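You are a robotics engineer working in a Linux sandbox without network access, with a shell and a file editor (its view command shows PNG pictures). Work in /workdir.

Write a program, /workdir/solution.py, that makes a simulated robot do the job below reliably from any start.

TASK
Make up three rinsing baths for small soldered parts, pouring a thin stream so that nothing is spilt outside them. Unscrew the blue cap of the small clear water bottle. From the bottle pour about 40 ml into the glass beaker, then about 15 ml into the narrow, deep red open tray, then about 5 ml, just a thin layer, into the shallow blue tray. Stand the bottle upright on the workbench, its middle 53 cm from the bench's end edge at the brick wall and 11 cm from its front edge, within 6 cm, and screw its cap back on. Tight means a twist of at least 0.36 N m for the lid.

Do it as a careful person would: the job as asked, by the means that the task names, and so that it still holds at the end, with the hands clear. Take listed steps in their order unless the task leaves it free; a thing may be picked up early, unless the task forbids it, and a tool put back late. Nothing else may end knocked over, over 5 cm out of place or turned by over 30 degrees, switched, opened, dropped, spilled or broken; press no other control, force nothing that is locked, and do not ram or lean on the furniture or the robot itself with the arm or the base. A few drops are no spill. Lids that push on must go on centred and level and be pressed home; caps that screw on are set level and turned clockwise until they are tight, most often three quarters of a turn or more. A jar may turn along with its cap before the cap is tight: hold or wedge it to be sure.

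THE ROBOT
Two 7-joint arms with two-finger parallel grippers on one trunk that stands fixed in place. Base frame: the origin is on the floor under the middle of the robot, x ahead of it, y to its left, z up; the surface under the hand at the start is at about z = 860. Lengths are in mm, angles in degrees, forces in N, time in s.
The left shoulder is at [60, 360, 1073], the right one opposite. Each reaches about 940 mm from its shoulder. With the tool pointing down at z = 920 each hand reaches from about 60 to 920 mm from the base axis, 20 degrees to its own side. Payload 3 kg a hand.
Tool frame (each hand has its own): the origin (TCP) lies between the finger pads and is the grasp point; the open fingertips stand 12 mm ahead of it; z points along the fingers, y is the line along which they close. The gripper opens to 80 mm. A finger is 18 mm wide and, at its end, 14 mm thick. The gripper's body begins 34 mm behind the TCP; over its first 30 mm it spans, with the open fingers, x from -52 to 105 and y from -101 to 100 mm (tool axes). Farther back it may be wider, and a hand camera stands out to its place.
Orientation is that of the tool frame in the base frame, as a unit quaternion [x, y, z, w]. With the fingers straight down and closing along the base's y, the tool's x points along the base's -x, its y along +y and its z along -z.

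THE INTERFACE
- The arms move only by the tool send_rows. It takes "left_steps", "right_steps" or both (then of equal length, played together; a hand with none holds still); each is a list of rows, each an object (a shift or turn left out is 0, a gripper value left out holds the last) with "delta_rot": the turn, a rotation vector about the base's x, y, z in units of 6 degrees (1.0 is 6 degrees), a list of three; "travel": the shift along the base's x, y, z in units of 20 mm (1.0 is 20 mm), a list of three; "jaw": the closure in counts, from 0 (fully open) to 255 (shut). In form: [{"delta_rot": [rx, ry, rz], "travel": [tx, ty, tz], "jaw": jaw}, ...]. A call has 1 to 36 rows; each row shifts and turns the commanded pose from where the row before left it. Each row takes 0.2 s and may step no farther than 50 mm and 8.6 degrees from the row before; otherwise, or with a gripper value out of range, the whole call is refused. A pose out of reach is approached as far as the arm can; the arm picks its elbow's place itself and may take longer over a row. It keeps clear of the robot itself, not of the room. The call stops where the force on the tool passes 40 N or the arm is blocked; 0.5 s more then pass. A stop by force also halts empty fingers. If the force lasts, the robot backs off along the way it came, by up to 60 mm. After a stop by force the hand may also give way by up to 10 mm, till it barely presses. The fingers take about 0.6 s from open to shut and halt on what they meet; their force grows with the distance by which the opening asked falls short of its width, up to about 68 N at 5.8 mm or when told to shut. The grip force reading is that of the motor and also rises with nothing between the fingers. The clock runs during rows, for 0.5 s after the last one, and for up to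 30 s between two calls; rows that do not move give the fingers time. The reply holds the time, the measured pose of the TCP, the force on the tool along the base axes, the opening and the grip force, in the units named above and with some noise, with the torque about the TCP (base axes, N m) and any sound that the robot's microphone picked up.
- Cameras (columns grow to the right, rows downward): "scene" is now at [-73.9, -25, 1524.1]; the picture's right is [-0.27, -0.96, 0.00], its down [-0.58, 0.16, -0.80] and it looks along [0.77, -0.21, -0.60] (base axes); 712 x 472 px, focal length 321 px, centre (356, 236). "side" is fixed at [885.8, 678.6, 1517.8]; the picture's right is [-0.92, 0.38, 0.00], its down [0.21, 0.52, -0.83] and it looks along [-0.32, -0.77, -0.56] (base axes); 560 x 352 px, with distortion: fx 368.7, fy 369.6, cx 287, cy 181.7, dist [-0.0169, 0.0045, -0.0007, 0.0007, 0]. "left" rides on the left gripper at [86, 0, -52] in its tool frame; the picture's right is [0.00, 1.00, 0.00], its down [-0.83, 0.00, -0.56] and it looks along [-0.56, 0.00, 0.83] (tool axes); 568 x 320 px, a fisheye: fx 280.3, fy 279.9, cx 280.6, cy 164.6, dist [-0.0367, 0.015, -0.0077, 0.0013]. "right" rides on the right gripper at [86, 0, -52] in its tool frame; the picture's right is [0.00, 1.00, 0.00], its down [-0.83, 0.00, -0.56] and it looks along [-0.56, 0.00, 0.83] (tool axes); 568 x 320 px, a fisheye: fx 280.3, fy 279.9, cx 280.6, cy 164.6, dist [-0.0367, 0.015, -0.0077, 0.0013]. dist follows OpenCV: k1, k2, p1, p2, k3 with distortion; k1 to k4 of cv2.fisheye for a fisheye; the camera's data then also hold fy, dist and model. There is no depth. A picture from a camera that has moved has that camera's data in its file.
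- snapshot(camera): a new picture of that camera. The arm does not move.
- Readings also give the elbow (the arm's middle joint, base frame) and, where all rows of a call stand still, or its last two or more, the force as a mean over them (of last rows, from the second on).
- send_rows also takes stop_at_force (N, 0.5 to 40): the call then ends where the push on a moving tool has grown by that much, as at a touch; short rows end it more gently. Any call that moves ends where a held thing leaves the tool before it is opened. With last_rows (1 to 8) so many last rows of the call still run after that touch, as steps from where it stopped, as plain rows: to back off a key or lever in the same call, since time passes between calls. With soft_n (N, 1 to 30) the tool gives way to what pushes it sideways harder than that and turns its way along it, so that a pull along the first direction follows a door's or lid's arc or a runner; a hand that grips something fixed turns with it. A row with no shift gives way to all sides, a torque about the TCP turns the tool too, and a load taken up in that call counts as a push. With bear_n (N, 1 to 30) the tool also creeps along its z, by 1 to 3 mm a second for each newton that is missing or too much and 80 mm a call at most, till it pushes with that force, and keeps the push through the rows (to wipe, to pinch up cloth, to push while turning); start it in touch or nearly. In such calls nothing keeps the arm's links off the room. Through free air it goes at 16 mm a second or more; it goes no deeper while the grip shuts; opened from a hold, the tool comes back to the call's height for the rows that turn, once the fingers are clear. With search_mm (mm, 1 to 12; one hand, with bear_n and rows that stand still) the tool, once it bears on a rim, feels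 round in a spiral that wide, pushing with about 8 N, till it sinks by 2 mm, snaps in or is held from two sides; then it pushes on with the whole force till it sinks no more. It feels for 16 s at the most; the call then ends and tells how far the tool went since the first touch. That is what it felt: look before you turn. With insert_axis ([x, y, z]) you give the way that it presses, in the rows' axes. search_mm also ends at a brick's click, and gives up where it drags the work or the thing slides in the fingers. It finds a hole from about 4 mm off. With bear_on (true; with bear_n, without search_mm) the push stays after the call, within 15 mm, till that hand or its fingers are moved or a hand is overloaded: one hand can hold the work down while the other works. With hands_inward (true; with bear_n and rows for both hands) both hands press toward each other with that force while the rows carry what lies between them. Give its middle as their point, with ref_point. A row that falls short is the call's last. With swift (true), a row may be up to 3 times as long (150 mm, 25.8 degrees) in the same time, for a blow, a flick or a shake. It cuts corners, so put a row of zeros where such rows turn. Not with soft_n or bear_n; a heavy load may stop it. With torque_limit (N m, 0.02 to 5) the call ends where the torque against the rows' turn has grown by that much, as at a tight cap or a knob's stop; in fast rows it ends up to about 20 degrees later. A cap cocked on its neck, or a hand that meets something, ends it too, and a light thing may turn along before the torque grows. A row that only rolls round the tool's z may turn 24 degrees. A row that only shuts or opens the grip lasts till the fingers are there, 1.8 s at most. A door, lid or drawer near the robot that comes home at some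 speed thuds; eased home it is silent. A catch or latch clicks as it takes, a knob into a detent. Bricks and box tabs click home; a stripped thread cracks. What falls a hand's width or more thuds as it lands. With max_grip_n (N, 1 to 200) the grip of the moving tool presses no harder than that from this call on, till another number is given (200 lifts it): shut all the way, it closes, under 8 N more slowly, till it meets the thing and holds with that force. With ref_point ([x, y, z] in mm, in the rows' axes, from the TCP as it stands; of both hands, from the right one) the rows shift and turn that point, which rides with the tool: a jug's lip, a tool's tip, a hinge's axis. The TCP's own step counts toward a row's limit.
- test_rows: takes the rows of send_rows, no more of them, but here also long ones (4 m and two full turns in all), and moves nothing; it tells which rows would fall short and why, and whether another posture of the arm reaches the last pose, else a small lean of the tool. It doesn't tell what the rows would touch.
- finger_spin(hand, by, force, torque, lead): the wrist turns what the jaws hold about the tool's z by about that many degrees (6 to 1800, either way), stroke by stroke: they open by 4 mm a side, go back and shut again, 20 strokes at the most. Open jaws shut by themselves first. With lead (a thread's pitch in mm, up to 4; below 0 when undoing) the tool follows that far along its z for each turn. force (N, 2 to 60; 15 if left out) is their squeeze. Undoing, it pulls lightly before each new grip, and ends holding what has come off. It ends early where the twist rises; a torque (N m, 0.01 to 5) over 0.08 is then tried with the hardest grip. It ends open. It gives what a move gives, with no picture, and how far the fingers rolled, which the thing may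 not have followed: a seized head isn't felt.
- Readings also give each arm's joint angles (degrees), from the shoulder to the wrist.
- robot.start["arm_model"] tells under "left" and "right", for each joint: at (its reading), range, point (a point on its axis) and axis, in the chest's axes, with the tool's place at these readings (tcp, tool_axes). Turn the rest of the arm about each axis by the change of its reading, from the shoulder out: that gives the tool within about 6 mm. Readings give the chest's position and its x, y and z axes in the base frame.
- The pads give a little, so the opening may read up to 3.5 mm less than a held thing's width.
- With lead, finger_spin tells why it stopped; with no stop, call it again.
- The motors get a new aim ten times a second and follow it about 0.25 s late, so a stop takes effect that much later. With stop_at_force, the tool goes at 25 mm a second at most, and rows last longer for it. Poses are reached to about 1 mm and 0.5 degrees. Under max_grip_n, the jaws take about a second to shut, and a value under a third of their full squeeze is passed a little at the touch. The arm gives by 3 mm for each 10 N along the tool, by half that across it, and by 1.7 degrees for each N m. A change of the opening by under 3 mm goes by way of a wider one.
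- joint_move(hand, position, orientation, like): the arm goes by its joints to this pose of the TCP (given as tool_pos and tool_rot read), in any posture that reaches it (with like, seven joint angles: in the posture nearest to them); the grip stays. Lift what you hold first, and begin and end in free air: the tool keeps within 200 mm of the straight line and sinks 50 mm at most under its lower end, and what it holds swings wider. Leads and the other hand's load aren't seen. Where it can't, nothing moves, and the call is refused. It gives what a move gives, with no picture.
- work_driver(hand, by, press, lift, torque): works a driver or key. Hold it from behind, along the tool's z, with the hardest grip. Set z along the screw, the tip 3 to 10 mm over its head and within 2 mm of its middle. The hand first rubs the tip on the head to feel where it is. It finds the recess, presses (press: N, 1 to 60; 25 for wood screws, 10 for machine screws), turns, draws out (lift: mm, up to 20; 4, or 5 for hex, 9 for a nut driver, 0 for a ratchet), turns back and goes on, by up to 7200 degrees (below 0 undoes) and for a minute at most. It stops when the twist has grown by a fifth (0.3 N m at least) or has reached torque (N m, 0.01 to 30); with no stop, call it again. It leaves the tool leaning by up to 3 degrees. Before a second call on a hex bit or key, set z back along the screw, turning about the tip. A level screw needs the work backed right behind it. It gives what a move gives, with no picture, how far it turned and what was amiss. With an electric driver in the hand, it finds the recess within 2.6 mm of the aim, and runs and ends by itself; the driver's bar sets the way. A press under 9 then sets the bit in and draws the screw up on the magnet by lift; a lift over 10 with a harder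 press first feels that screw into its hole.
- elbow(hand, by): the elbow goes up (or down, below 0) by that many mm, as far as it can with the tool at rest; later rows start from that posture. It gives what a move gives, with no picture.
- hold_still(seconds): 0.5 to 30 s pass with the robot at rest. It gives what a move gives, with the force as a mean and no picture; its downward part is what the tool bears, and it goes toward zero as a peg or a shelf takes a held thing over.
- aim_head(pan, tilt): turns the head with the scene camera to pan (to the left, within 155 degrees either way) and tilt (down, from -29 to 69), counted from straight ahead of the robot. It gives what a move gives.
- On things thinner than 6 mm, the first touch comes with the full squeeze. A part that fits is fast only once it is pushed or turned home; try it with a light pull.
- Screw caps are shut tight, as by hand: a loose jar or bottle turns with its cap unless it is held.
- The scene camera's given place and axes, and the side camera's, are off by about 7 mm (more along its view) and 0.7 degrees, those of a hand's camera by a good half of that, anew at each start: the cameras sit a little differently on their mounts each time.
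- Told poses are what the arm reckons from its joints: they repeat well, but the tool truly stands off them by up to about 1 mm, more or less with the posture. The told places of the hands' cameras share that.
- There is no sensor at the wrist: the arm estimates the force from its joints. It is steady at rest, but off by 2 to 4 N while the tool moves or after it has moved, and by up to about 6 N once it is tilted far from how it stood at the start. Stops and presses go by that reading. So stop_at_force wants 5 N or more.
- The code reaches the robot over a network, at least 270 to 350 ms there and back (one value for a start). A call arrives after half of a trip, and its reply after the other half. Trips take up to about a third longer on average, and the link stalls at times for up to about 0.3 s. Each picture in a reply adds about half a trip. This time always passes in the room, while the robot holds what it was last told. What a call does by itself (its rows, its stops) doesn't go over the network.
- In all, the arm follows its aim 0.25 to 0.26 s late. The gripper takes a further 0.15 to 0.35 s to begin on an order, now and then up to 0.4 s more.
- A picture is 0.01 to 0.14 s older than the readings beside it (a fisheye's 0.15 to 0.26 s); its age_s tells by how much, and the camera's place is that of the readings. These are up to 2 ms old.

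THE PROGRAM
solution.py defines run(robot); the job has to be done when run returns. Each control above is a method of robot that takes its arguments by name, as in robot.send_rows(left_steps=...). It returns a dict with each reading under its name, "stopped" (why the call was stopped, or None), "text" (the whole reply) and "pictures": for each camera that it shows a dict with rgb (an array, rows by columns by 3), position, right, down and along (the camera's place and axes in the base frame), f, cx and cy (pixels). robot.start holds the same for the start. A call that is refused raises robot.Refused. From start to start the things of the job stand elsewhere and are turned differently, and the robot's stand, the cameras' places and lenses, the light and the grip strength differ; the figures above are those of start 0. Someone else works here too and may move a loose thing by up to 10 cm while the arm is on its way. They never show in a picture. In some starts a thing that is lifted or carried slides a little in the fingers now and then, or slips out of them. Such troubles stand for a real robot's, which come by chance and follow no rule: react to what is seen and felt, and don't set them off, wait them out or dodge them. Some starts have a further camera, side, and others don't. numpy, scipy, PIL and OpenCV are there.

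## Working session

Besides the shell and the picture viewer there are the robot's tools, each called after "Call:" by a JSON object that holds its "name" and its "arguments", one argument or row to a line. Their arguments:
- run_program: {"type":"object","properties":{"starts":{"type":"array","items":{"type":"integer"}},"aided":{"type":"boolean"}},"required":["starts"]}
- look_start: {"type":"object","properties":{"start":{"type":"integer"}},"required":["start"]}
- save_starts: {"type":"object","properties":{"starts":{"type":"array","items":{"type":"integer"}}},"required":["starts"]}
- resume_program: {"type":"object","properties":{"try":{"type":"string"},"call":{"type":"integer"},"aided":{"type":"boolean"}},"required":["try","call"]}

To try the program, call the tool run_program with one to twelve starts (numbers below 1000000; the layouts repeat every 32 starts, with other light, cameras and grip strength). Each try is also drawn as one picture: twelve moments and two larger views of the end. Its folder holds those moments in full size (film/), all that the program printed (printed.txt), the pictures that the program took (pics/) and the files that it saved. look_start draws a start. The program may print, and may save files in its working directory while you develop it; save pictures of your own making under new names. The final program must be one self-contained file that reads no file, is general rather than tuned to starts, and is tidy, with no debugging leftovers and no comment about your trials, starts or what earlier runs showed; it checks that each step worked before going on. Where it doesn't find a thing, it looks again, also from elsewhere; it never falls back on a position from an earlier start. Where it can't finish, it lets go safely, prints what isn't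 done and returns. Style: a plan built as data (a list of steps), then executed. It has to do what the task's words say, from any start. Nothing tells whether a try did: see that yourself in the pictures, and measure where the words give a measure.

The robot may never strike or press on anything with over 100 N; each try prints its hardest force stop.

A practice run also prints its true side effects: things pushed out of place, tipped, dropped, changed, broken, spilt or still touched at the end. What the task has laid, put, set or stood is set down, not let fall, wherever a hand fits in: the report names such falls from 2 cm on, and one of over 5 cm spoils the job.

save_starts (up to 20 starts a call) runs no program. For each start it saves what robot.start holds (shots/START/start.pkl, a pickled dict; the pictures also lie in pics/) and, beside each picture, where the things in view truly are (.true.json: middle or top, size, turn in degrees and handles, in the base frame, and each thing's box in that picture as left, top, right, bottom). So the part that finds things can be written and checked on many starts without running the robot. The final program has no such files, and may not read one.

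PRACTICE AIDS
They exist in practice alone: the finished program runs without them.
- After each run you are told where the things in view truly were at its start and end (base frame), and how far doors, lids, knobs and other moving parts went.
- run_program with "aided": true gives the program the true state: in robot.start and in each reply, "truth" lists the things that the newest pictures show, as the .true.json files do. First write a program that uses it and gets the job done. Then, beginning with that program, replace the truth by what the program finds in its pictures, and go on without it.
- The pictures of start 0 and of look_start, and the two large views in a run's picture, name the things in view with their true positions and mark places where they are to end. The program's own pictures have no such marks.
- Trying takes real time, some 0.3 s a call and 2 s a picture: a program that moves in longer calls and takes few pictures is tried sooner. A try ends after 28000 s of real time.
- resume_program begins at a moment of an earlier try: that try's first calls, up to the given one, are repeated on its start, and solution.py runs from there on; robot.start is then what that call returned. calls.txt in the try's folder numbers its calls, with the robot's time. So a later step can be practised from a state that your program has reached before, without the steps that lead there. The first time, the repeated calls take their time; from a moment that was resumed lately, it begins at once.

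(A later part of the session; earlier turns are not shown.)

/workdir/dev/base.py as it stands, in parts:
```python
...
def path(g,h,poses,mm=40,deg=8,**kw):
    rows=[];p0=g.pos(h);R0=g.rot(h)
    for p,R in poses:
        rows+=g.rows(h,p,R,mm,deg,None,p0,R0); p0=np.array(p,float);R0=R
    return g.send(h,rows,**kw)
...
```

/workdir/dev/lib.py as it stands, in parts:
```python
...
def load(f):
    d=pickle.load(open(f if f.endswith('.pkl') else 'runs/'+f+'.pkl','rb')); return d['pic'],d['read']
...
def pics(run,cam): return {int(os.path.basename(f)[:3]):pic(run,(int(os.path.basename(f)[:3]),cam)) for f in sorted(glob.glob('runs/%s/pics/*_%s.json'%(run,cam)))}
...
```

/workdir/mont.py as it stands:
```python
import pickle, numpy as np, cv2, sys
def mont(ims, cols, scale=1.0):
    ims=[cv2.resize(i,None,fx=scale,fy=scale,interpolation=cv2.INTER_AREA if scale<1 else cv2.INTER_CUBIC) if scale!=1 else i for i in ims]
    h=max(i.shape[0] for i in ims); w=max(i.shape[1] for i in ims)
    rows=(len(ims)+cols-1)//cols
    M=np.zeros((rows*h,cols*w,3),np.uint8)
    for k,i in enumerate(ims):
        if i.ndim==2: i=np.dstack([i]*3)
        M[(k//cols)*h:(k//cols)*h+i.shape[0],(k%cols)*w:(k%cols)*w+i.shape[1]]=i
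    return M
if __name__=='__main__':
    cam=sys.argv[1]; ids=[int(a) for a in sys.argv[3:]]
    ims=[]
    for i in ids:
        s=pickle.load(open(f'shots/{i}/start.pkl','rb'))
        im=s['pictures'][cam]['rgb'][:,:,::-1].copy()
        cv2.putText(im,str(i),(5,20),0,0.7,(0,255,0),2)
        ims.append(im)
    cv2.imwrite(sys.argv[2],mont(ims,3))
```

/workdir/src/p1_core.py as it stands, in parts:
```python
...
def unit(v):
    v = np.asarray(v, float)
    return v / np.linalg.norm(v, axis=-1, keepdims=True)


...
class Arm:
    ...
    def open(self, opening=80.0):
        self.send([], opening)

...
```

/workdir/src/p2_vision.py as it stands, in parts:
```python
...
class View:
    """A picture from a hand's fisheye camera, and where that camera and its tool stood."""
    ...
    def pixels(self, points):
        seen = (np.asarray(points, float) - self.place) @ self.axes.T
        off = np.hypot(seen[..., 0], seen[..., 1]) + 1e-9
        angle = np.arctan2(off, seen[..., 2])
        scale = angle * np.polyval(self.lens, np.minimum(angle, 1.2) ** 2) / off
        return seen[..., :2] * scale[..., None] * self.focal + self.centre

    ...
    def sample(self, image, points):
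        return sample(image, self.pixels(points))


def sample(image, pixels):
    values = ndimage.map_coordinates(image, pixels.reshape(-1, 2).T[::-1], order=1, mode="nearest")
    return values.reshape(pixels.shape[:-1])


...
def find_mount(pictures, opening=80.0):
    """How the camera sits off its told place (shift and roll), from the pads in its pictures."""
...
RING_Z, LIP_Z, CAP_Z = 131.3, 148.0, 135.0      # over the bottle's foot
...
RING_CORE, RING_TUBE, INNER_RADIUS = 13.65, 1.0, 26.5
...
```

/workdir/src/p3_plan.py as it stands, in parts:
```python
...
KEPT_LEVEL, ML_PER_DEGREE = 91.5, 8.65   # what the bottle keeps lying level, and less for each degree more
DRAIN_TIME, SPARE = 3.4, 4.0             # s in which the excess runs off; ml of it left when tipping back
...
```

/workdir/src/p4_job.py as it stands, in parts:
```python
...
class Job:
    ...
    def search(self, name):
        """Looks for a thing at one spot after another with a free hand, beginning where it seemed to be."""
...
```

Call:
{"name": "run_program", "arguments": {
  "starts": [82,95]
}}

```text
start 82: the program ran to its end; ended at 446 s after 202 calls; force stops 0; side effects: none; picture: runs/024_start82/film.png
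truly, at the start (base frame, mm): water bottle middle [661.0, -304.0, 934.0], turned 5.0 degrees; lab beaker middle [751.0, -229.0, 907.0], turned -97.0 degrees; small red tray middle [756.0, 151.0, 870.0], turned -10.0 degrees; blue load tray middle [776.0, 2.0, 864.0], turned 79.0 degrees; workbench right end top [780.0, -220.0, 860.0], turned -90.0 degrees; lid middle [661.0, -304.0, 1003.0], turned 5.0 degrees; vice jaw middle [545.0, -420.0, 930.0], slid to 0.0 (shut 0.0, open 80.0); vice screw bar middle [470.0, -420.0, 906.0], turned to 0.0 degrees (shut 0.0, open 200.0)
truly, at the end (base frame, mm): water bottle middle [688.0, -17.0, 934.0], turned 12.0 degrees; lab beaker middle [751.0, -229.0, 907.0], turned -98.0 degrees; small red tray middle [756.0, 151.0, 870.0], turned -10.0 degrees; blue load tray middle [776.0, 2.0, 864.0], turned 79.0 degrees; workbench right end top [780.0, -220.0, 860.0], turned -90.0 degrees; vice jaw middle [545.0, -420.0, 930.0], slid to 0.0 (shut 0.0, open 80.0); vice screw bar middle [470.0, -420.0, 906.0], turned to 0.0 degrees (shut 0.0, open 200.0)
truly, parts that move: vice jaw slides from 0 (shut) to 80 (open) mm: 0 at the start, 0 to 0 on the way, 0 at the end; vice screw bar turns from 0 (shut) to 200 (open) degrees: 0 at the start, 0 to 0 on the way, 0 at the end; crane boom turns from 0 (shut) to 360 (open) degrees: -0 at the start, -0 to -0 on the way, -0 at the end; parts scale tare button slides from 0 (shut) to 2 (open) mm: -0 at the start, -0 to -0 on the way, -0 at the end; test button slides from 0 (shut) to 3 (open) mm: -0 at the start, -0 to -0 on the way, -0 at the end; hook down button slides from 0 (shut) to 3 (open) mm: -0 at the start, -0 to -0 on the way, -0 at the end; crane hook turns from -100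 (shut) to 100 (open) degrees: -0 at the start, -0 to -0 on the way, -0 at the end; hoist line slides from -44 (shut) to 69 (open) mm: 0 at the start, 0 to 0 on the way, 0 at the end
17|37   fetch (array([658.41192259, -13.82801749]),)
51|113   gauge 149.7 ring [68.47, 0.2, 0.89]
60|145   stream from 149.7 want 39.5 reck 39.0 lean -0.00 ready 0.0 err -0.17 [36, 36]
80|176   regrip ()
84|182   gauge 113.0 ring [68.14, 0.23, -0.01]
93|204   stream from 113.0 want 2.8 reck 2.9 lean -0.00 ready -2.3 err -0.06 [8, 13]
96|209   gauge 107.1 ring [67.98, 0.19, 0.18]
42.6 ml are in the beaker.
105|236   stream from 107.1 want 14.8 reck 14.9 lean -0.00 ready 0.7 err 0.09 [23, 16]
125|268   regrip ()
129|274   gauge 90.1 ring [68.14, -0.14, 0.36]
17.0 ml are in the red tray.
140|303   stream from 90.1 want 2.5 reck 2.5 lean 0.32 ready 2.8 err -0.37 [8, 26]
143|309   gauge 87.8 ring [68.22, -0.04, 0.3]
152|331   stream from 87.8 want 2.5 reck 2.5 lean 0.32 ready 2.7 err -0.08 [8, 12]
155|336   gauge 85.7 ring [68.2, 0.04, 0.45]
4.4 ml are in the blue tray.
Done.
0:0/0s 1:9/16s 2:27/55s 3:42/94s 4:47/107s 5:96/209s 6:129/274s 7:155/336s 8:172/363s 9:183/391s 10:197/433s end 202/445s real 1319s

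start 95: the program ran to its end; ended at 402 s after 179 calls; force stops 0; side effects: none; picture: runs/024_start95/film.png
truly, at the start (base frame, mm): water bottle middle [756.0, -113.0, 934.0], turned -87.0 degrees; lab beaker middle [701.0, -374.0, 907.0], turned -11.0 degrees; small red tray middle [887.0, 229.0, 870.0], turned -150.0 degrees; blue load tray middle [777.0, 34.0, 864.0], turned -23.0 degrees; workbench right end top [780.0, -170.0, 860.0], turned -90.0 degrees; vice jaw middle [545.0, -370.0, 930.0], slid to 0.0 (shut 0.0, open 80.0); vice screw bar middle [470.0, -370.0, 906.0], turned to 0.0 degrees (shut 0.0, open 200.0); lid middle [756.0, -113.0, 1003.0], turned -88.0 degrees
truly, at the end (base frame, mm): water bottle middle [682.0, 35.0, 934.0], turned -78.0 degrees; lab beaker middle [701.0, -374.0, 907.0], turned -11.0 degrees; small red tray middle [887.0, 229.0, 870.0], turned -150.0 degrees; blue load tray middle [777.0, 34.0, 864.0], turned -23.0 degrees; workbench right end top [780.0, -170.0, 860.0], turned -90.0 degrees; vice jaw middle [545.0, -370.0, 930.0], slid to 0.0 (shut 0.0, open 80.0); vice screw bar middle [470.0, -370.0, 906.0], turned to 0.0 degrees (shut 0.0, open 200.0)
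truly, parts that move: vice jaw slides from 0 (shut) to 80 (open) mm: 0 at the start, 0 to 0 on the way, 0 at the end; vice screw bar turns from 0 (shut) to 200 (open) degrees: 0 at the start, 0 to 0 on the way, 0 at the end; crane boom turns from 0 (shut) to 360 (open) degrees: -0 at the start, -0 to -0 on the way, -0 at the end; parts scale tare button slides from 0 (shut) to 2 (open) mm: -0 at the start, -0 to -0 on the way, -0 at the end; test button slides from 0 (shut) to 3 (open) mm: -0 at the start, -0 to -0 on the way, -0 at the end; hook down button slides from 0 (shut) to 3 (open) mm: -0 at the start, -0 to -0 on the way, -0 at the end; crane hook turns from -100 (shut) to 100 (open) degrees: -0 at the start, -0 to -0 on the way, -0 at the end; hoist line turns from -80 (shut) to 80 (open) degrees: -0 at the start, -0 to -0 on the way, -0 at the end
68|134   regrip ()
72|141   gauge 147.4 ring [68.14, -0.92, 0.06]
81|174   stream from 147.4 want 39.5 reck 38.7 lean 0.00 ready 0.0 err -0.21 [36, 36]
84|181   gauge 106.5 ring [68.32, -0.8, -0.23]
40.9 ml are in the beaker.
107|225   gauge 106.5 ring [68.19, -0.07, 1.12]
116|253   stream from 106.5 want 13.5 reck 13.5 lean 0.16 ready 2.2 err -0.21 [21, 27]
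119|258   gauge 92.3 ring [68.06, -0.09, 1.32]
14.2 ml are in the red tray.
128|281   stream from 92.3 want 4.8 reck 4.7 lean 0.16 ready 3.0 err 0.18 [13, 8]
131|286   gauge 87.8 ring [67.91, -0.08, 1.39]
4.5 ml are in the blue tray.
Done.
0:0/0s 1:9/16s 2:26/49s 3:41/85s 4:46/99s 5:84/181s 6:119/258s 7:131/286s 8:149/321s 9:160/344s 10:174/390s end 179/402s real 1071s
```

View /workdir/runs/024_start82/film.png

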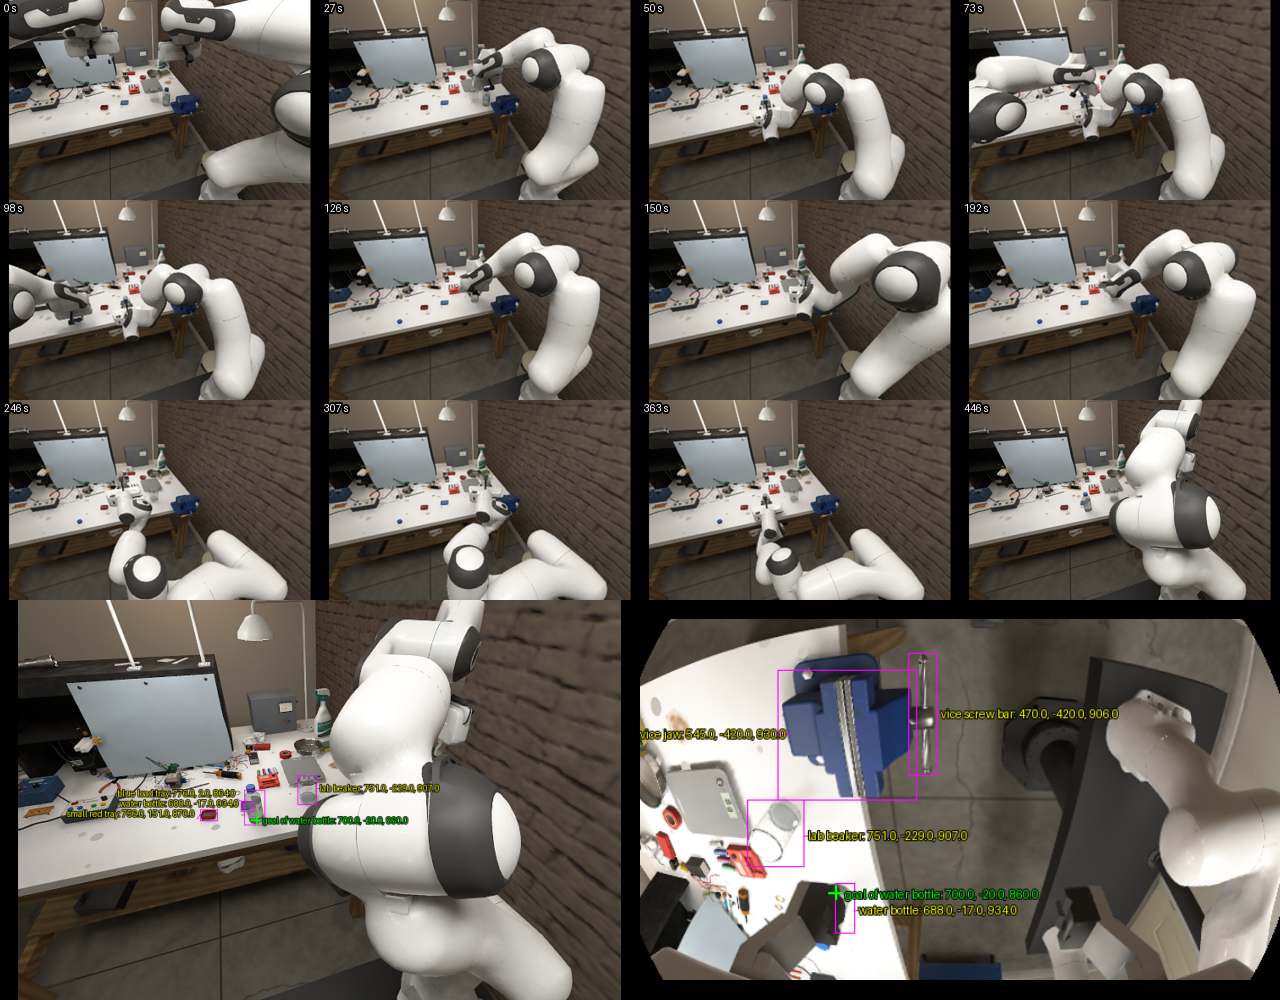

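```bash
cd /workdir; grep -v find_thing runs/024_start82/log.txt | awk '$1>=47 && $1<=155' | sed 's/ J \[.*\] / /; s/ M \[[^]]*\]//' | cut -c1-140 | grep -v "snapshot\|test_rows\|hold_still"
```

```text
  47  107.5 l 16  [430.9, 459.7, 1231.2] F [-0.3, -1.0, 0.2] w 49.3 0.1  
  47  107.5 STEP 4 pour 40 ml into the beaker
  48  109.7 r 6  [658.4, -14.2, 1074.6] F [-2.6, -0.4, 0.5] w 54.7 44.9  
  49  112.2 r 8  [598.3, -273.3, 1074.5] F [-3.1, -0.9, -0.4] w 54.7 45.0  
  51  113.7   find_ring ([599.3, -274.3, 1143.4], [68.47, 0.2, 0.89])
  51  113.7   find_level (np.float64(69.96), np.float64(149.7))
  51  113.7   gauge 149.7 ring [68.47, 0.2, 0.89]
  52  113.7   feasible ('right', -11, np.int64(0), 115)
  53  118.1 r 11  [573.3, -323.8, 1070.4] F [0.2, 1.0, -2.4] w 54.7 44.7  
  55  122.5 r 13  [661.0, -212.8, 1011.7] F [-0.2, -0.5, -2.1] w 54.4 41.5  
  56  122.5   find_ring ([722.4, -226.1, 1039.3], [68.05, 0.19, 0.42])
  56  122.5   shows_bath True
  57  126.0 r 10  [657.4, -212.6, 982.6] F [0.4, -0.7, -1.8] w 54.4 40.6  
  58  134.0 r 36  [657.5, -212.6, 985.2] F [-0.6, -2.0, -1.7] w 54.4 41.4  
  59  142.3 r 36  [657.1, -212.6, 987.4] F [1.8, 0.4, -2.8] w 54.0 41.4  
  60  145.6 r 12  [669.6, -214.8, 1071.8] F [-1.3, 1.6, -3.9] w 54.0 41.1  
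  60  145.6   stream from 149.7 want 39.5 reck 39.0 lean -0.00 ready 0.0 err -0.17 [36, 36]
  61  148.7 r 11  [599.1, -274.6, 1074.4] F [-1.6, 2.1, -1.3] w 54.4 41.1  
  63  150.2   find_ring ([599.9, -275.2, 1143.0], [68.19, 0.21, 0.14])
  64  153.5 r 8  [658.9, -13.9, 1074.1] F [-1.7, 0.0, 1.6] w 54.0 40.3  
  65  153.5   find_ring ([659.6, -14.8, 1142.8], [68.14, 0.25, 0.23])
  66  156.3 r 7  [658.8, -13.9, 932.5] F [-0.6, 1.0, -0.5] w 54.0 40.6  
  67  158.5 r 9 {'stop_at_force': 6.0} [659.1, -13.8, 923.1] F [-2.1, -0.1, 0.7] w 54.0 40.0 stopped in row 7 (right hand): the force on the
  68  159.9 r 1  [659.1, -13.8, 923.1] F [-2.3, -0.2, 0.8] w 61.9 0.1  
  69  161.4 r 1  [659.1, -13.8, 923.1] F [-2.4, -0.2, 0.6] w 79.9 0.1  
  70  164.4 r 10  [563.3, -13.1, 1074.9] F [-2.1, 1.2, 0.8] w 79.9 0.0  
  71  165.4 r 1  [563.1, -12.9, 1074.7] F [-2.0, 1.3, 1.1] w 79.9 0.2  
  72  165.4   find_ring ([662.2, -14.5, 991.3], [-83.72, -1.06, 98.48])
  72  165.4   find_neck ([662.2, -14.5], 0, 1.1)
  73  168.2 r 5  [566.5, -12.7, 964.7] F [-1.0, 4.0, 1.1] w 79.9 0.0  
  75  171.3 r 7  [649.6, -14.1, 922.6] F [-3.4, 0.5, 0.7] w 79.9 0.1  
  76  171.3   find_ring ([659.3, -14.7, 991.8], [68.74, -0.41, 9.22])
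  77  173.0 r 1  [656.4, -15.0, 922.9] F [-4.1, 0.7, 0.6] w 79.9 0.1  
  78  174.1 r 1  [659.6, -14.2, 923.4] F [-3.7, 0.5, 0.6] w 79.9 0.0  
  79  176.2 r 1 {'max_grip_n': 50.0} [659.3, -14.2, 923.2] F [-4.2, 1.2, 0.6] w 54.0 44.8  
  80  176.2   find_ring ([660.1, -15.1, 991.6], [68.1, 0.29, 0.62])
  80  176.2   shows_cap False
  80  176.2   regrip ()
  81  178.8 r 6  [659.4, -15.0, 1075.2] F [-3.2, 0.8, -2.5] w 54.0 44.3  
  82  181.2 r 8  [598.9, -274.1, 1075.0] F [-2.3, 3.0, -0.8] w 54.0 43.7  
  84  182.7   find_ring ([599.5, -274.5, 1143.6], [68.14, 0.23, -0.01])
  84  182.7   find_level (np.float64(53.34), np.float64(113.0))
  84  182.7   gauge 113.0 ring [68.14, 0.23, -0.01]
  85  182.7   feasible ('right', -11, np.int64(0), 115)
  86  187.1 r 11  [576.8, -322.8, 1069.5] F [0.7, -1.2, -1.4] w 54.0 43.9  
  88  191.6 r 13  [661.7, -211.7, 1026.6] F [-0.1, -0.6, -0.6] w 54.0 44.4  
  89  191.6   find_ring ([722.6, -224.8, 1055.2], [67.93, 0.19, 0.3])
  89  191.6   shows_bath True
  90  195.5 r 13  [658.1, -212.0, 988.5] F [1.0, -0.3, -0.4] w 54.0 44.2  
  91  198.1 r 8  [658.4, -211.5, 984.0] F [1.1, -0.4, -0.7] w 54.0 44.0  
  92  201.6 r 13  [658.2, -211.7, 1000.9] F [-0.6, -0.2, -2.3] w 54.0 44.0  
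  93  204.9 r 12  [671.0, -215.1, 1069.8] F [-0.6, -1.1, -0.9] w 54.0 43.6  
  93  204.9   stream from 113.0 want 2.8 reck 2.9 lean -0.00 ready -2.3 err -0.06 [8, 13]
  94  208.0 r 11  [598.6, -273.9, 1075.1] F [-0.9, 2.0, -0.5] w 54.0 43.7  
  96  209.5   find_ring ([599.3, -275.1, 1143.2], [67.98, 0.19, 0.18])
  96  209.5   find_level (np.float64(50.65), np.float64(107.1))
  96  209.5   gauge 107.1 ring [67.98, 0.19, 0.18]
  96  209.5 STEP 5 pour 15 ml into the red tray
  97  209.5   feasible ('right', 6, np.int64(30), 32)
  98  214.4 r 12  [620.7, 11.4, 1069.7] F [0.0, 0.6, -1.9] w 54.0 43.3  
 100  219.7 r 18  [670.9, 140.4, 944.9] F [-0.8, 1.2, -1.0] w 54.0 43.6  
 101  219.7   find_ring ([732.1, 146.7, 973.7], [67.83, 0.21, 0.09])
 101  219.7   shows_bath True
 102  223.7 r 13  [666.0, 142.0, 905.5] F [-2.5, -0.3, -1.9] w 54.0 43.1  
 103  229.2 r 23  [666.7, 142.1, 903.7] F [-0.4, 0.4, -3.0] w 54.0 43.8  
 104  233.3 r 16  [665.1, 141.6, 915.0] F [-0.8, 1.9, -2.5] w 53.6 43.2  
 105  236.7 r 13  [678.8, 143.7, 1069.9] F [-1.6, -0.8, -1.2] w 53.6 43.9  
 105  236.7   stream from 107.1 want 14.8 reck 14.9 lean -0.00 ready 0.7 err 0.09 [23, 16]
 106  240.7 r 15  [598.3, -273.0, 1074.6] F [-2.3, 0.9, 1.0] w 53.6 41.9  
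 108  242.2   find_ring ([600.8, -275.2, 1143.4], [68.08, 0.19, 1.98])
 109  245.3 r 8  [658.0, -12.4, 1074.5] F [-2.7, 0.6, -0.9] w 53.6 42.1  
 110  245.3   find_ring ([660.9, -13.8, 1142.9], [68.05, 0.15, 2.07])
 111  248.3 r 7  [658.6, -14.5, 933.4] F [-3.2, -1.5, 0.6] w 53.6 41.6  
 112  250.6 r 9 {'stop_at_force': 6.0} [658.2, -14.8, 923.7] F [-3.4, -0.8, 1.9] w 53.6 42.0 stopped in row 7 (right hand): the force on the
 113  252.0 r 1  [658.2, -14.8, 923.7] F [-2.9, -0.9, 1.2] w 61.6 0.0  
 114  253.5 r 1  [658.2, -14.8, 923.7] F [-2.8, -0.8, 1.1] w 79.6 0.1  
 115  256.3 r 10  [563.2, -12.9, 1074.9] F [-2.8, 0.0, -0.4] w 79.6 0.0  
 116  257.4 r 1  [566.0, -11.9, 1074.7] F [-3.1, 0.2, 0.5] w 79.6 0.1  
 117  257.4   find_ring ([661.4, -15.6, 991.3], [-83.37, 1.2, 95.26])
 117  257.4   find_neck ([661.4, -15.6], 0, 1.1)
 118  260.1 r 5  [566.6, -13.8, 964.4] F [-1.2, -0.2, 3.1] w 79.6 0.1  
 120  263.2 r 7  [649.5, -15.0, 922.9] F [-3.9, 3.1, 1.0] w 79.6 0.1  
 121  263.2   find_ring ([659.3, -15.8, 991.5], [68.49, -0.02, 9.12])
 122  264.8 r 1  [656.3, -15.8, 922.8] F [-3.0, 1.2, 0.9] w 79.6 0.0  
 123  265.9 r 1  [659.5, -16.0, 922.4] F [-3.4, 1.7, 0.8] w 79.6 0.1  
 124  268.1 r 1 {'max_grip_n': 50.0} [659.4, -15.8, 922.6] F [-3.4, 1.1, 0.9] w 53.6 45.8  
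 125  268.1   find_ring ([659.6, -16.8, 991.5], [68.17, -0.19, 0.31])
 125  268.1   shows_cap False
 125  268.1   regrip ()
 126  270.6 r 6  [659.4, -15.9, 1074.9] F [-1.2, -0.5, -0.2] w 53.6 45.8  
 127  273.1 r 8  [599.5, -274.0, 1075.0] F [-2.5, 0.6, 0.6] w 53.6 45.6  
 129  274.7   find_ring ([599.7, -274.5, 1143.4], [68.14, -0.14, 0.36])
 129  274.7   find_level (np.float64(42.94), np.float64(90.1))
 129  274.7   gauge 90.1 ring [68.14, -0.14, 0.36]
 129  274.7 STEP 6 pour 5 ml into the blue tray
 130  274.7   feasible ('right', 13, np.int64(0), 26)
 131  279.8 r 13  [657.3, -152.3, 1069.7] F [-0.5, -0.1, -0.7] w 53.6 45.4  
 133  283.5 r 10  [601.0, 92.3, 1069.2] F [0.2, -0.3, -1.9] w 53.6 46.2  
 135  287.7 r 13  [690.7, -18.3, 944.7] F [-1.2, -1.2, 1.1] w 53.6 45.1  
 136  287.7   find_ring ([751.4, -4.9, 973.5], [68.1, -0.14, 0.52])
 136  287.7   shows_bath True
 137  291.9 r 14  [687.7, -19.4, 903.2] F [1.6, 0.6, 1.6] w 53.6 45.7  
 138  294.4 r 8  [687.6, -19.2, 898.3] F [0.5, 1.4, 0.7] w 53.6 45.4  
 139  300.5 r 26  [687.4, -18.8, 915.8] F [0.9, 0.8, -2.1] w 53.6 45.4  
 140  303.9 r 13  [699.9, -16.1, 1070.3] F [-0.7, 0.2, -1.4] w 53.6 45.3  
 140  303.9   stream from 90.1 want 2.5 reck 2.5 lean 0.32 ready 2.8 err -0.37 [8, 26]
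 141  307.4 r 13  [598.7, -274.3, 1075.3] F [-0.9, 1.7, 0.7] w 53.6 45.5  
 143  309.0   find_ring ([599.4, -275.1, 1143.6], [68.22, -0.04, 0.3])
 143  309.0   find_level (np.float64(41.88), np.float64(87.8))
 143  309.0   gauge 87.8 ring [68.22, -0.04, 0.3]
 144  309.0   feasible ('right', 13, np.int64(0), 26)
 145  313.9 r 13  [659.0, -154.0, 1069.4] F [-1.8, -1.3, -0.2] w 53.6 45.5  
 147  318.1 r 13  [689.8, -17.1, 945.9] F [-1.3, -0.9, -0.4] w 53.6 45.8  
 148  318.1   find_ring ([750.8, -4.4, 974.7], [68.06, -0.07, 0.69])
 148  318.1   shows_bath True
 149  322.4 r 14  [686.8, -18.6, 903.9] F [-0.5, -0.1, -0.2] w 53.6 45.5  
 150  324.9 r 8  [686.9, -18.4, 898.5] F [-0.3, -0.8, -0.2] w 53.6 45.3  
 151  328.1 r 12  [686.4, -18.1, 916.3] F [-0.2, -1.7, -2.4] w 53.6 45.5  
 152  331.7 r 13  [699.1, -15.9, 1069.7] F [-1.4, -0.9, 0.8] w 53.6 45.4  
 152  331.7   stream from 87.8 want 2.5 reck 2.5 lean 0.32 ready 2.7 err -0.08 [8, 12]
 153  335.1 r 13  [598.9, -274.5, 1075.6] F [-2.4, 0.3, 0.0] w 53.6 45.4  
 155  336.7   find_ring ([599.7, -275.1, 1143.6], [68.2, 0.04, 0.45])
 155  336.7   find_level (np.float64(40.95), np.float64(85.7))
 155  336.7   gauge 85.7 ring [68.2, 0.04, 0.45]
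 155  336.7 STEP 7 stand the bottle at its place
```

```bash
cd /workdir && cat > dev/ringlog.py <<'E'
import sys,re,ast
for run in sys.argv[1:]:
    print(run); last=None; out=[]
    for l in open('runs/%s/log.txt'%run):
        n=int(l[:4])
        if 'max_grip_n\': 50' in l: out.append('\n %d GRIP'%n); last=None; held=True
        m=re.search(r'find_ring \((.*)\)',l)
        if m:
            w,(x,y,z)=ast.literal_eval(m.group(1))
            if abs(z)<4 and 40<x<80 and abs(y)<4:
                u=0.9*x+0.43*z; out.append('%d(%.2f %.2f %.2f|%+.2f)'%(n,x,y,z,u-(last or u))); last=u
        if 'stream' in l: out.append('POUR')
        if ' gauge ' in l: out.append('V'+l.split()[3])
    print(' '.join(out))
E
python3 dev/ringlog.py 024_start95 015_start7 017_start7 015_start20 016_start20 021_start12; grep -v find_thing runs/024_start95/log.txt | awk '$1>=46 && $1<=54 || $1>=160' | sed 's/ J \[.*\] / /' | cut -c1-170 | grep -v "snapshot\|test_rows\|hold_still"
```

```text
024_start95

 19 GRIP 20(68.69 -0.41 1.12|+0.00) 23(68.75 -0.41 1.03|+0.02) 26(68.73 -0.40 1.13|+0.03) 50(69.18 -0.48 -0.18|-0.16) 52(68.91 -0.49 0.29|-0.04) 
 67 GRIP 68(68.08 -0.93 0.22|+0.00) 72(68.14 -0.92 0.06|-0.01) V147.4 77(68.01 -0.85 0.27|-0.03) POUR 84(68.32 -0.80 -0.23|+0.06) V106.5 86(68.05 -0.84 0.22|-0.05) 
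 102 GRIP 103(68.17 -0.11 1.22|+0.00) 107(68.19 -0.07 1.12|-0.02) V106.5 112(67.91 -0.10 1.60|-0.05) POUR 119(68.06 -0.09 1.32|+0.01) V92.3 124(67.79 -0.10 1.74|-0.06) POUR 131(67.91 -0.08 1.39|-0.04) V87.8 133(67.86 -0.11 1.47|-0.01) 
 148 GRIP 149(67.74 -0.22 1.45|+0.00) 174(67.82 -0.09 1.73|+0.19)
015_start7

 17 GRIP 18(68.51 0.62 -0.96|+0.00) 37(68.62 0.58 -1.32|-0.06) V150.2 42(68.66 0.69 -1.42|-0.01) POUR 49(68.61 0.64 -1.39|-0.03) V112.5 56(68.42 0.67 -1.24|-0.11) 73(68.25 0.71 -1.27|-0.17) 79(68.26 0.76 -1.41|-0.05) 
 92 GRIP 93(67.93 0.34 1.15|+0.00) 96(67.94 0.34 1.10|-0.01) V111.8 101(67.77 0.36 1.25|-0.09) 107(67.58 0.42 1.60|-0.02) 113(67.61 0.43 1.55|+0.01) 119(67.81 0.40 1.18|+0.02) 125(67.81 0.41 1.18|+0.00) 131(67.81 0.42 1.18|+0.00) 137(67.77 0.44 1.27|+0.00) 143(67.80 0.44 1.21|+0.00) 149(67.64 0.41 1.52|-0.01) 
 162 GRIP 163(67.96 0.48 -0.51|+0.00) 166(68.04 0.50 -0.59|+0.04) V110.8 171(67.87 0.52 -0.46|-0.10) 177(67.87 0.51 -0.44|+0.01) 183(67.82 0.53 -0.36|-0.01) 189(67.88 0.52 -0.45|+0.02) 195(67.85 0.57 -0.39|-0.00) 201(67.85 0.57 -0.37|+0.01) 207(67.85 0.60 -0.35|+0.01) 213(67.91 0.60 -0.45|+0.01) 219(67.91 0.52 -0.42|+0.01)
017_start7
56(68.49 0.68 -1.32|+0.00) POUR 63(68.48 0.67 -1.40|-0.04) V98.1 70(68.23 0.66 -1.05|-0.07) POUR 77(68.42 0.79 -1.63|-0.08) V93.4 79(68.33 0.76 -1.43|+0.00) 
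 91 GRIP 92(68.59 0.67 -0.14|+0.00)
015_start20

 17 GRIP 18(67.57 0.48 -0.39|+0.00) 37(67.31 0.33 -0.58|-0.32) V152.2 42(67.47 0.30 -0.89|+0.01) POUR 49(67.33 0.32 -0.58|+0.01) V120.1 54(67.43 0.28 -0.79|-0.00) POUR 61(67.36 0.29 -0.62|+0.01) V117.4 66(67.41 0.27 -0.73|-0.00) POUR 73(67.44 0.29 -0.78|+0.01) V113.1 75(67.52 0.26 -0.95|-0.00) 
 88 GRIP 89(68.15 -0.03 1.24|+0.00) 92(68.10 -0.03 1.29|-0.02) V109.5 97(68.01 -0.02 1.40|-0.03) 103(68.02 -0.01 1.37|-0.00) 109(68.02 -0.00 1.36|-0.00) 115(68.05 0.01 1.29|-0.00) 121(68.02 0.04 1.37|+0.01) 127(68.09 0.03 1.23|+0.00) 133(68.05 0.05 1.30|-0.01) 139(68.07 0.05 1.27|+0.01) 145(68.16 0.08 1.07|-0.01) 
 158 GRIP 159(68.15 0.40 0.60|+0.00) 162(68.09 0.42 0.72|-0.00) V109.3 167(67.87 0.41 1.03|-0.06) 173(67.89 0.39 0.97|-0.01) 179(67.97 0.39 0.80|-0.00) 185(67.94 0.39 0.87|+0.00) 191(67.92 0.39 0.88|-0.01) 197(67.95 0.38 0.81|-0.00) 203(67.91 0.37 0.87|-0.01) 209(67.93 0.37 0.85|+0.01) 215(68.05 0.39 0.58|-0.01) 
 228 GRIP 229(68.36 0.37 0.17|+0.00) 232(68.39 0.39 0.07|-0.02) V109.0 237(68.16 0.37 0.36|-0.08) 243(68.17 0.37 0.32|-0.01) 249(68.17 0.38 0.29|-0.01) 255(68.17 0.36 0.29|+0.00) 261(68.17 0.37 0.29|+0.00) 267(68.19 0.37 0.23|-0.01) 273(68.17 0.36 0.25|-0.01) 279(68.17 0.36 0.24|-0.00) 285(68.31 0.36 -0.09|-0.02)
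016_start20
75(67.50 0.27 -0.92|+0.00)
021_start12

 17 GRIP 18(67.63 0.26 -1.57|+0.00) 21(67.59 0.30 -1.53|-0.02) 
 71 GRIP 72(68.21 0.46 -0.31|+0.00)
  46   99.4 l 16  [429.7, 459.6, 1229.7] F [-0.1, -0.1, 0.8] M [0.02, 0.16, 0.08] w 49.5 0.0  
  46   99.4 STEP 4 pour 40 ml into the beaker
  47  101.6 r 6  [658.4, 35.2, 1074.4] F [0.3, 1.0, -8.5] M [-0.06, -0.31, 0.17] w 54.0 39.6  
  48  104.1 r 8  [559.4, -185.2, 1074.4] F [0.8, 2.2, -6.9] M [-0.1, -0.15, 0.0] w 54.0 39.8  
  50  105.6   find_ring ([559.2, -184.4, 1143.8], [69.18, -0.48, -0.18])
  51  108.7 r 8  [658.3, 35.6, 1074.9] F [-1.2, 0.6, -6.9] M [-0.09, -0.27, 0.12] w 54.0 39.6  
  52  108.7   find_ring ([659.0, 36.3, 1144.3], [68.91, -0.49, 0.29])
  53  111.5 r 7  [658.7, 35.5, 932.6] F [0.8, 0.7, -6.5] M [-0.14, -0.14, 0.35] w 54.0 39.6  
  54  114.0 r 9 {'stop_at_force': 6.0} [658.9, 35.8, 922.3] F [-0.4, 1.6, -5.5] M [-0.18, -0.12, 0.11] w 54.0 39.9 stopped in row 8 (right hand): the force on the tool ch
 160  344.5 l 10 {'stop_at_force': 6.0} [680.6, 34.1, 1014.1] F [0.4, 2.6, 0.9] M [0.0, 0.38, -0.03] w 28.5 52.0 stopped in row 9 (left hand): the force on the tool chang
 160  344.5 STEP 9 screw the cap tight
 161  345.6 l 1 {'max_grip_n': 55.0} [680.6, 34.1, 1014.1] F [0.8, 2.6, 0.7] M [-0.02, 0.35, -0.05] w 28.5 52.4  
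 162  351.4 l 25 {'torque_limit': 0.7} [680.7, 35.0, 1013.1] F [-0.6, 3.7, 2.0] M [0.09, 0.18, 0.09] w 28.5 52.7  
 163  355.3 l 9 {'swift': True} [680.4, 33.9, 1012.2] F [-0.9, 0.5, -1.1] M [0.01, 0.22, 0.1] w 42.6 0.2  
 164  357.0 l 1 {'max_grip_n': 55.0} [680.5, 34.2, 1012.3] F [-1.4, 1.2, -0.3] M [-0.03, 0.16, 0.14] w 28.8 54.0  
 165  362.8 l 25 {'torque_limit': 0.7} [680.7, 35.2, 1011.5] F [-2.5, 4.2, 3.0] M [-0.2, 0.32, 0.14] w 28.8 54.2  
 166  366.7 l 9 {'swift': True} [680.5, 33.3, 1012.4] F [-0.8, 3.9, 1.1] M [-0.31, 0.15, 0.06] w 41.7 0.1  
 167  368.4 l 1 {'max_grip_n': 55.0} [680.4, 33.7, 1012.4] F [-0.5, 4.6, 1.7] M [-0.35, 0.24, 0.02] w 28.2 51.3  
 168  375.0 l 25 {'torque_limit': 0.7} [681.1, 35.2, 1011.7] F [-1.8, 2.1, 5.1] M [0.13, 0.31, 0.61] w 28.2 51.7  
 169  378.9 l 9 {'swift': True} [680.5, 33.6, 1013.0] F [0.6, 0.4, 1.7] M [-0.21, 0.17, -0.08] w 42.3 0.1  
 170  380.6 l 1 {'max_grip_n': 55.0} [680.6, 33.9, 1012.8] F [0.4, 0.7, 1.3] M [-0.24, 0.12, -0.04] w 28.5 51.8  
 171  384.3 l 25 {'torque_limit': 0.7} [680.3, 33.9, 1012.4] F [-0.6, 1.1, 0.6] M [-0.01, 0.14, -0.05] w 28.2 50.3 stopped in row 8 (left hand): the torque grew by the am
 172  385.7 l 1  [680.3, 33.9, 1012.4] F [-0.3, 0.4, -0.6] M [-0.02, 0.14, -0.06] w 42.3 0.1  
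 173  390.2 l 18  [430.1, 460.4, 1229.8] F [-0.7, 1.0, 1.2] M [-0.03, 0.06, 0.08] w 42.3 0.0  
 174  390.2   find_ring ([681.5, 36.2, 991.7], [67.82, -0.09, 1.73])
 174  390.2   shows_cap True
 174  390.2 STEP 10 let go and clear the hands
 175  392.2 r 1  [680.0, 35.4, 923.7] F [-0.6, 0.8, -4.5] M [-0.09, -0.02, 0.2] w 61.8 0.0  
 176  393.7 r 1  [680.0, 35.4, 923.6] F [-0.5, 1.0, -4.7] M [-0.11, 0.01, 0.19] w 79.8 0.0  
 177  396.5 r 10  [585.3, 33.2, 1075.3] F [0.2, 1.4, -6.7] M [-0.12, -0.29, 0.19] w 79.8 0.1  
 178  396.5   find_ring ([681.6, 36.0, 991.3], [-84.58, -2.6, 96.33])
 178  396.5   find_neck ([681.6, 36.0], 0, 1.1)
 179  402.1 r 19  [430.4, -459.5, 1229.9] F [0.0, 0.0, -0.2] M [-0.21, 0.25, -0.11] w 79.8 0.0  
```

```bash
cd /workdir && ls runs/*/pour*.pkl; cat > dev/pours.py <<'E'
exec(open('/workdir/dev/lib.py').read())
import re,ast
from scipy.optimize import brentq
def load_pours(runs):
    out=[]
    for run in runs:
        L=open('runs/%s/log.txt'%run).read().splitlines()
        for f in sorted(glob.glob('runs/%s/pour*.pkl'%run),key=lambda f:int(re.findall(r'(\d+)\.pkl',f)[0])):
            n=int(re.findall(r'(\d+)\.pkl',f)[0]); d=pickle.load(open(f,'rb'))
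            g=[l for l in L if ' gauge ' in l and int(l[:4])>n]
            if not g: continue
            d.update(run=run,n=n,after=float(g[0].split()[3]),regrip=any('regrip' in l for l in L if n<int(l[:4])<=int(g[0][:4])))
            d['arm']=[l.split()[2] for l in L if int(l[:4])==n][0]
            out.append(d)
    return out
def history(d,use_measured=True):
    """(dt, tilt) samples of the told tilt"""
    (t0,m0,a),(t1,m1,b),(t2,m2,c)=d['tips'][:3]
    e=(m1-b[-1]) if use_measured else 0
    gap=max(t2-t1-0.2*len(c),0.5)
    return [(0.2,x+e+d['lean']) for x in b]+[(gap,b[-1]+e+d['lean'])]+[(0.2,x+e+d['lean']) for x in c],e
def model(d,delta,tau=DRAIN_TIME,k=ML_PER_DEGREE,use=True):
    v=d['v']
    for dt,x in history(d,use)[0]: v-=max(v+delta-(KEPT_LEVEL-k*(x-90)),0)*-math.expm1(-dt/tau)
    return d['v']-v
if __name__=='__main__':
    for d in load_pours(sys.argv[1:]):
        got=d['v']-d['after']; f=lambda use: brentq(lambda x:model(d,x,use=use)-max(got,0.01),-40,40)
        (t0,m0,a),(t1,m1,b),(t2,m2,c)=d['tips'][:3]
        print(d['run'],d['n'],d['arm'],'v %.1f got %.1f reck %.1f lean %.2f err %.2f err0 %.2f gap %.2f top %.1f'%(d['v'],got,d['v']-d['reck'],d['lean'],m1-b[-1],m0-a[-1],t2-t1-0.2*len(c),max(b+c)),'delta %.1f (cmd %.1f)'%(f(True),f(False)),'REGRIP' if d['regrip'] else '')
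E
python3 dev/pours.py 015_start7 017_start7 015_start20 024_start82 024_start95
```

```text
runs/015_start20/pour46.pkl
runs/015_start20/pour58.pkl
runs/015_start20/pour70.pkl
runs/015_start7/pour46.pkl
runs/017_start7/pour60.pkl
runs/017_start7/pour74.pkl
runs/024_start82/pour105.pkl
runs/024_start82/pour140.pkl
runs/024_start82/pour152.pkl
runs/024_start82/pour60.pkl
runs/024_start82/pour93.pkl
runs/024_start95/pour116.pkl
runs/024_start95/pour128.pkl
runs/024_start95/pour81.pkl
015_start7 46 r v 150.2 got 37.7 reck 38.1 lean 0.00 err -0.22 err0 0.03 gap 0.80 top 88.2 delta -0.4 (cmd -2.3) 
017_start7 60 r v 112.5 got 14.4 reck 14.0 lean 0.00 err -0.21 err0 -0.14 gap 0.80 top 89.7 delta 0.4 (cmd -1.4) 
017_start7 74 r v 98.1 got 4.7 reck 4.7 lean 0.00 err 0.01 err0 -0.28 gap 0.80 top 90.2 delta 0.4 (cmd 0.5) 
015_start20 46 r v 152.2 got 32.1 reck 38.9 lean 0.32 err 0.05 err0 0.09 gap 0.80 top 87.6 delta -7.1 (cmd -6.7) 
015_start20 58 r v 120.1 got 2.7 reck 7.5 lean 0.32 err 0.27 err0 0.08 gap 0.80 top 88.3 delta -13.6 (cmd -11.3) 
015_start20 70 r v 117.4 got 4.3 reck 4.9 lean 0.32 err -0.11 err0 0.11 gap 0.80 top 88.8 delta -10.7 (cmd -11.7) 
024_start82 60 r v 149.7 got 36.7 reck 39.0 lean -0.00 err -0.17 err0 -0.02 gap 1.10 top 88.3 delta -2.5 (cmd -4.0) REGRIP
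024_start82 93 r v 113.0 got 5.9 reck 2.9 lean -0.00 err -0.06 err0 0.27 gap 0.90 top 88.6 delta 3.3 (cmd 2.7) 
024_start82 105 r v 107.1 got 17.0 reck 14.9 lean -0.00 err 0.09 err0 -0.14 gap 0.90 top 90.3 delta 3.1 (cmd 3.9) REGRIP
024_start82 140 r v 90.1 got 2.3 reck 2.5 lean 0.32 err -0.37 err0 -0.14 gap 0.90 top 90.3 delta 2.5 (cmd -0.6) 
024_start82 152 r v 87.8 got 2.1 reck 2.5 lean 0.32 err -0.08 err0 -0.30 gap 0.80 top 90.5 delta 1.7 (cmd 1.0) 
024_start95 81 r v 147.4 got 40.9 reck 38.7 lean 0.00 err -0.21 err0 0.36 gap 0.80 top 88.6 delta 2.3 (cmd 0.5) 
024_start95 116 l v 106.5 got 14.2 reck 13.5 lean 0.16 err -0.21 err0 -0.21 gap 0.90 top 89.9 delta 3.0 (cmd 1.1) 
024_start95 128 l v 92.3 got 4.5 reck 4.7 lean 0.16 err 0.18 err0 0.05 gap 0.80 top 90.4 delta 2.6 (cmd 4.1) 
```

```bash
cd /workdir && cat > dev/gauges.py <<'E'
exec(open('/workdir/dev/lib.py').read())
import re,ast
def gauge_views(run,mount_run=None):
    L=open('runs/%s/log.txt'%run).read().splitlines(); out=[]
    mr=mount_run or run; mounts={c:find_mount([p for k,p in sorted(pics(mr,c).items())[:3]]) for c in ('left','right')}
    P={c:pics(run,c) for c in ('left','right')}
    for i,l in enumerate(L):
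        if 'find_level' in l and 'None' not in l:
            w,r=ast.literal_eval(re.search(r'find_ring \((.*)\)',L[i-1]).group(1)); lev=float(re.findall(r'\d+\.\d+',l[12:])[0])
            cam=[x for x in L[:i] if 'snapshot' in x][-1].split()[-1]
            best=None
            for k,p in P[cam].items():
                v=View(p,mounts[cam]); e=np.linalg.norm(v.tool[0]+v.tool[1]@r-w)
                if e<0.25 and (run,cam,k) not in [o[0] for o in out] and (not out or k>out[-1][0][2]): best=((run,cam,k),v,np.array(r),lev); break
            if best: out.append(best)
    return out
def unwrap(v,r,lev,lo=-6,hi=6):
    place,rot=v.tool; ring=place+rot@r; axis=rot[:,0]
    away=unit(np.cross(np.cross(axis,ring-v.place),axis)); around=Rotation.from_rotvec(np.outer(np.arange(-60,61,0.5),axis),degrees=True).apply(away)
    wall=ring+INNER_RADIUS*(around-np.outer(around[:,2]/axis[2],axis)); H=np.arange(lev+hi,lev+lo,-0.1)
    pts=wall+(H-RING_Z)[:,None,None]*axis
    rgb=np.stack([v.sample(v.rgb[...,c],pts) for c in (2,1,0)],-1); g=v.sample(np.log((v.rgb[...,1]+10)/(v.rgb[...,0]+10)),pts)
    g=np.clip((g-np.median(g))*1500+128,0,255); im=np.hstack([np.clip((rgb-rgb.mean())*2+128,0,255),np.repeat(g[...,None],3,-1)]).astype(np.uint8)
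    im[int(hi*10),::8]=(0,0,255); return im
if __name__=='__main__':
    ims=[]
    for run in sys.argv[1:]:
        for key,v,r,lev in gauge_views(*run.split(':'))[:6]:
            im=unwrap(v,r,lev); cv2.putText(im,'%s %s %d %.2f'%(key[0][4:],key[1][0],key[2],lev),(2,12),0,0.45,(0,255,255),1); ims.append(im)
    while len(ims)%4: ims.append(ims[0]*0)
    cv2.imwrite('v/a.png',np.vstack([np.hstack(ims[i:i+4]) for i in range(0,len(ims),4)]))
E
python3 dev/gauges.py 015_start20 024_start82 024_start95 015_start7; python3 - <<'E'
import json,glob
print(open(sorted(glob.glob('/workdir/runs/024_start82/pics/*right.json'))[5]).read()[:600])
E
```

```text
{"position": [514.0, -12.8, 1052.3], "right": [-0.018, -0.9998, 0.0004], "down": [-0.5604, 0.0098, -0.8282], "along": [0.828, -0.0151, -0.5605], "f": 280.3, "cx": 280.6, "cy": 164.6, "fy": 279.9, "dist": [-0.0367, 0.015, -0.0077, 0.0013], "model": "fisheye", "age_s": 0.188}
```

View /workdir/v/a.png

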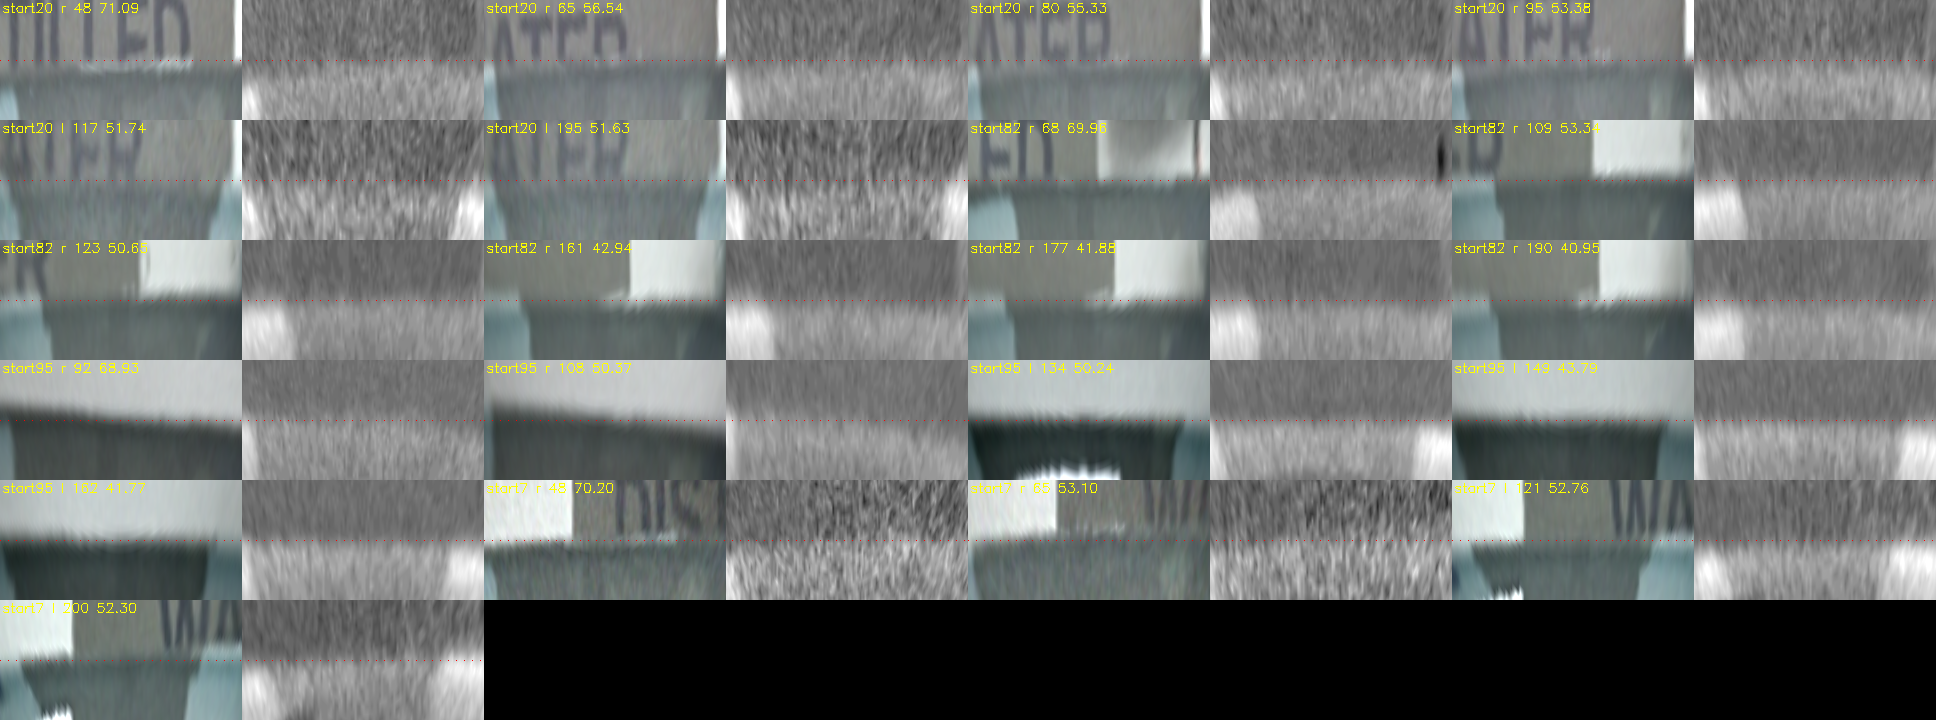

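```bash
cd /workdir && cat > dev/t14.py <<'E'
exec(open('/workdir/dev/gauges.py').read().split("if __name__")[0])
if not os.path.exists('v/gv.pkl'):
    G=[(key,v.picture,find_mount([p for k,p in sorted(pics(run.split(':')[-1],key[1]).items())[:3]]),r,lev) for run in ('015_start20','024_start82','024_start95','015_start7','017_start7:015_start7') for key,v,r,lev in gauge_views(*run.split(':'))]
    pickle.dump(G,open('v/gv.pkl','wb'))
G=pickle.load(open('v/gv.pkl','rb'))
ims=[]
for key,p,m,r,lev in G:
    v=View(p,m); place,rot=v.tool
    c=v.pixels(place+rot@(r+(lev-RING_Z,0,0))).round().astype(int)
    x0=c[0]-110; y1=320; y0=190
    im=cv2.resize(p['rgb'][y0:y1,x0:x0+220,::-1],None,fx=2.2,fy=2.2,interpolation=cv2.INTER_CUBIC); im=np.clip((im.astype(float)-im.mean())*1.6+128,0,255).astype(np.uint8)
    cv2.putText(im,'%s %s %d %.2f'%(key[0][4:],key[1][0],key[2],lev),(2,12),0,0.45,(0,255,255),1); ims.append(im)
print(len(ims))
ims=[ims[i] for i in (0,1,2,3,4,7,8,9,10,11,12,13,14,15,16,17)]
cv2.imwrite('v/a.png',np.vstack([np.hstack(ims[i:i+4]) for i in range(0,len(ims),4)]))
E
python3 dev/t14.py
```

```text
24
```

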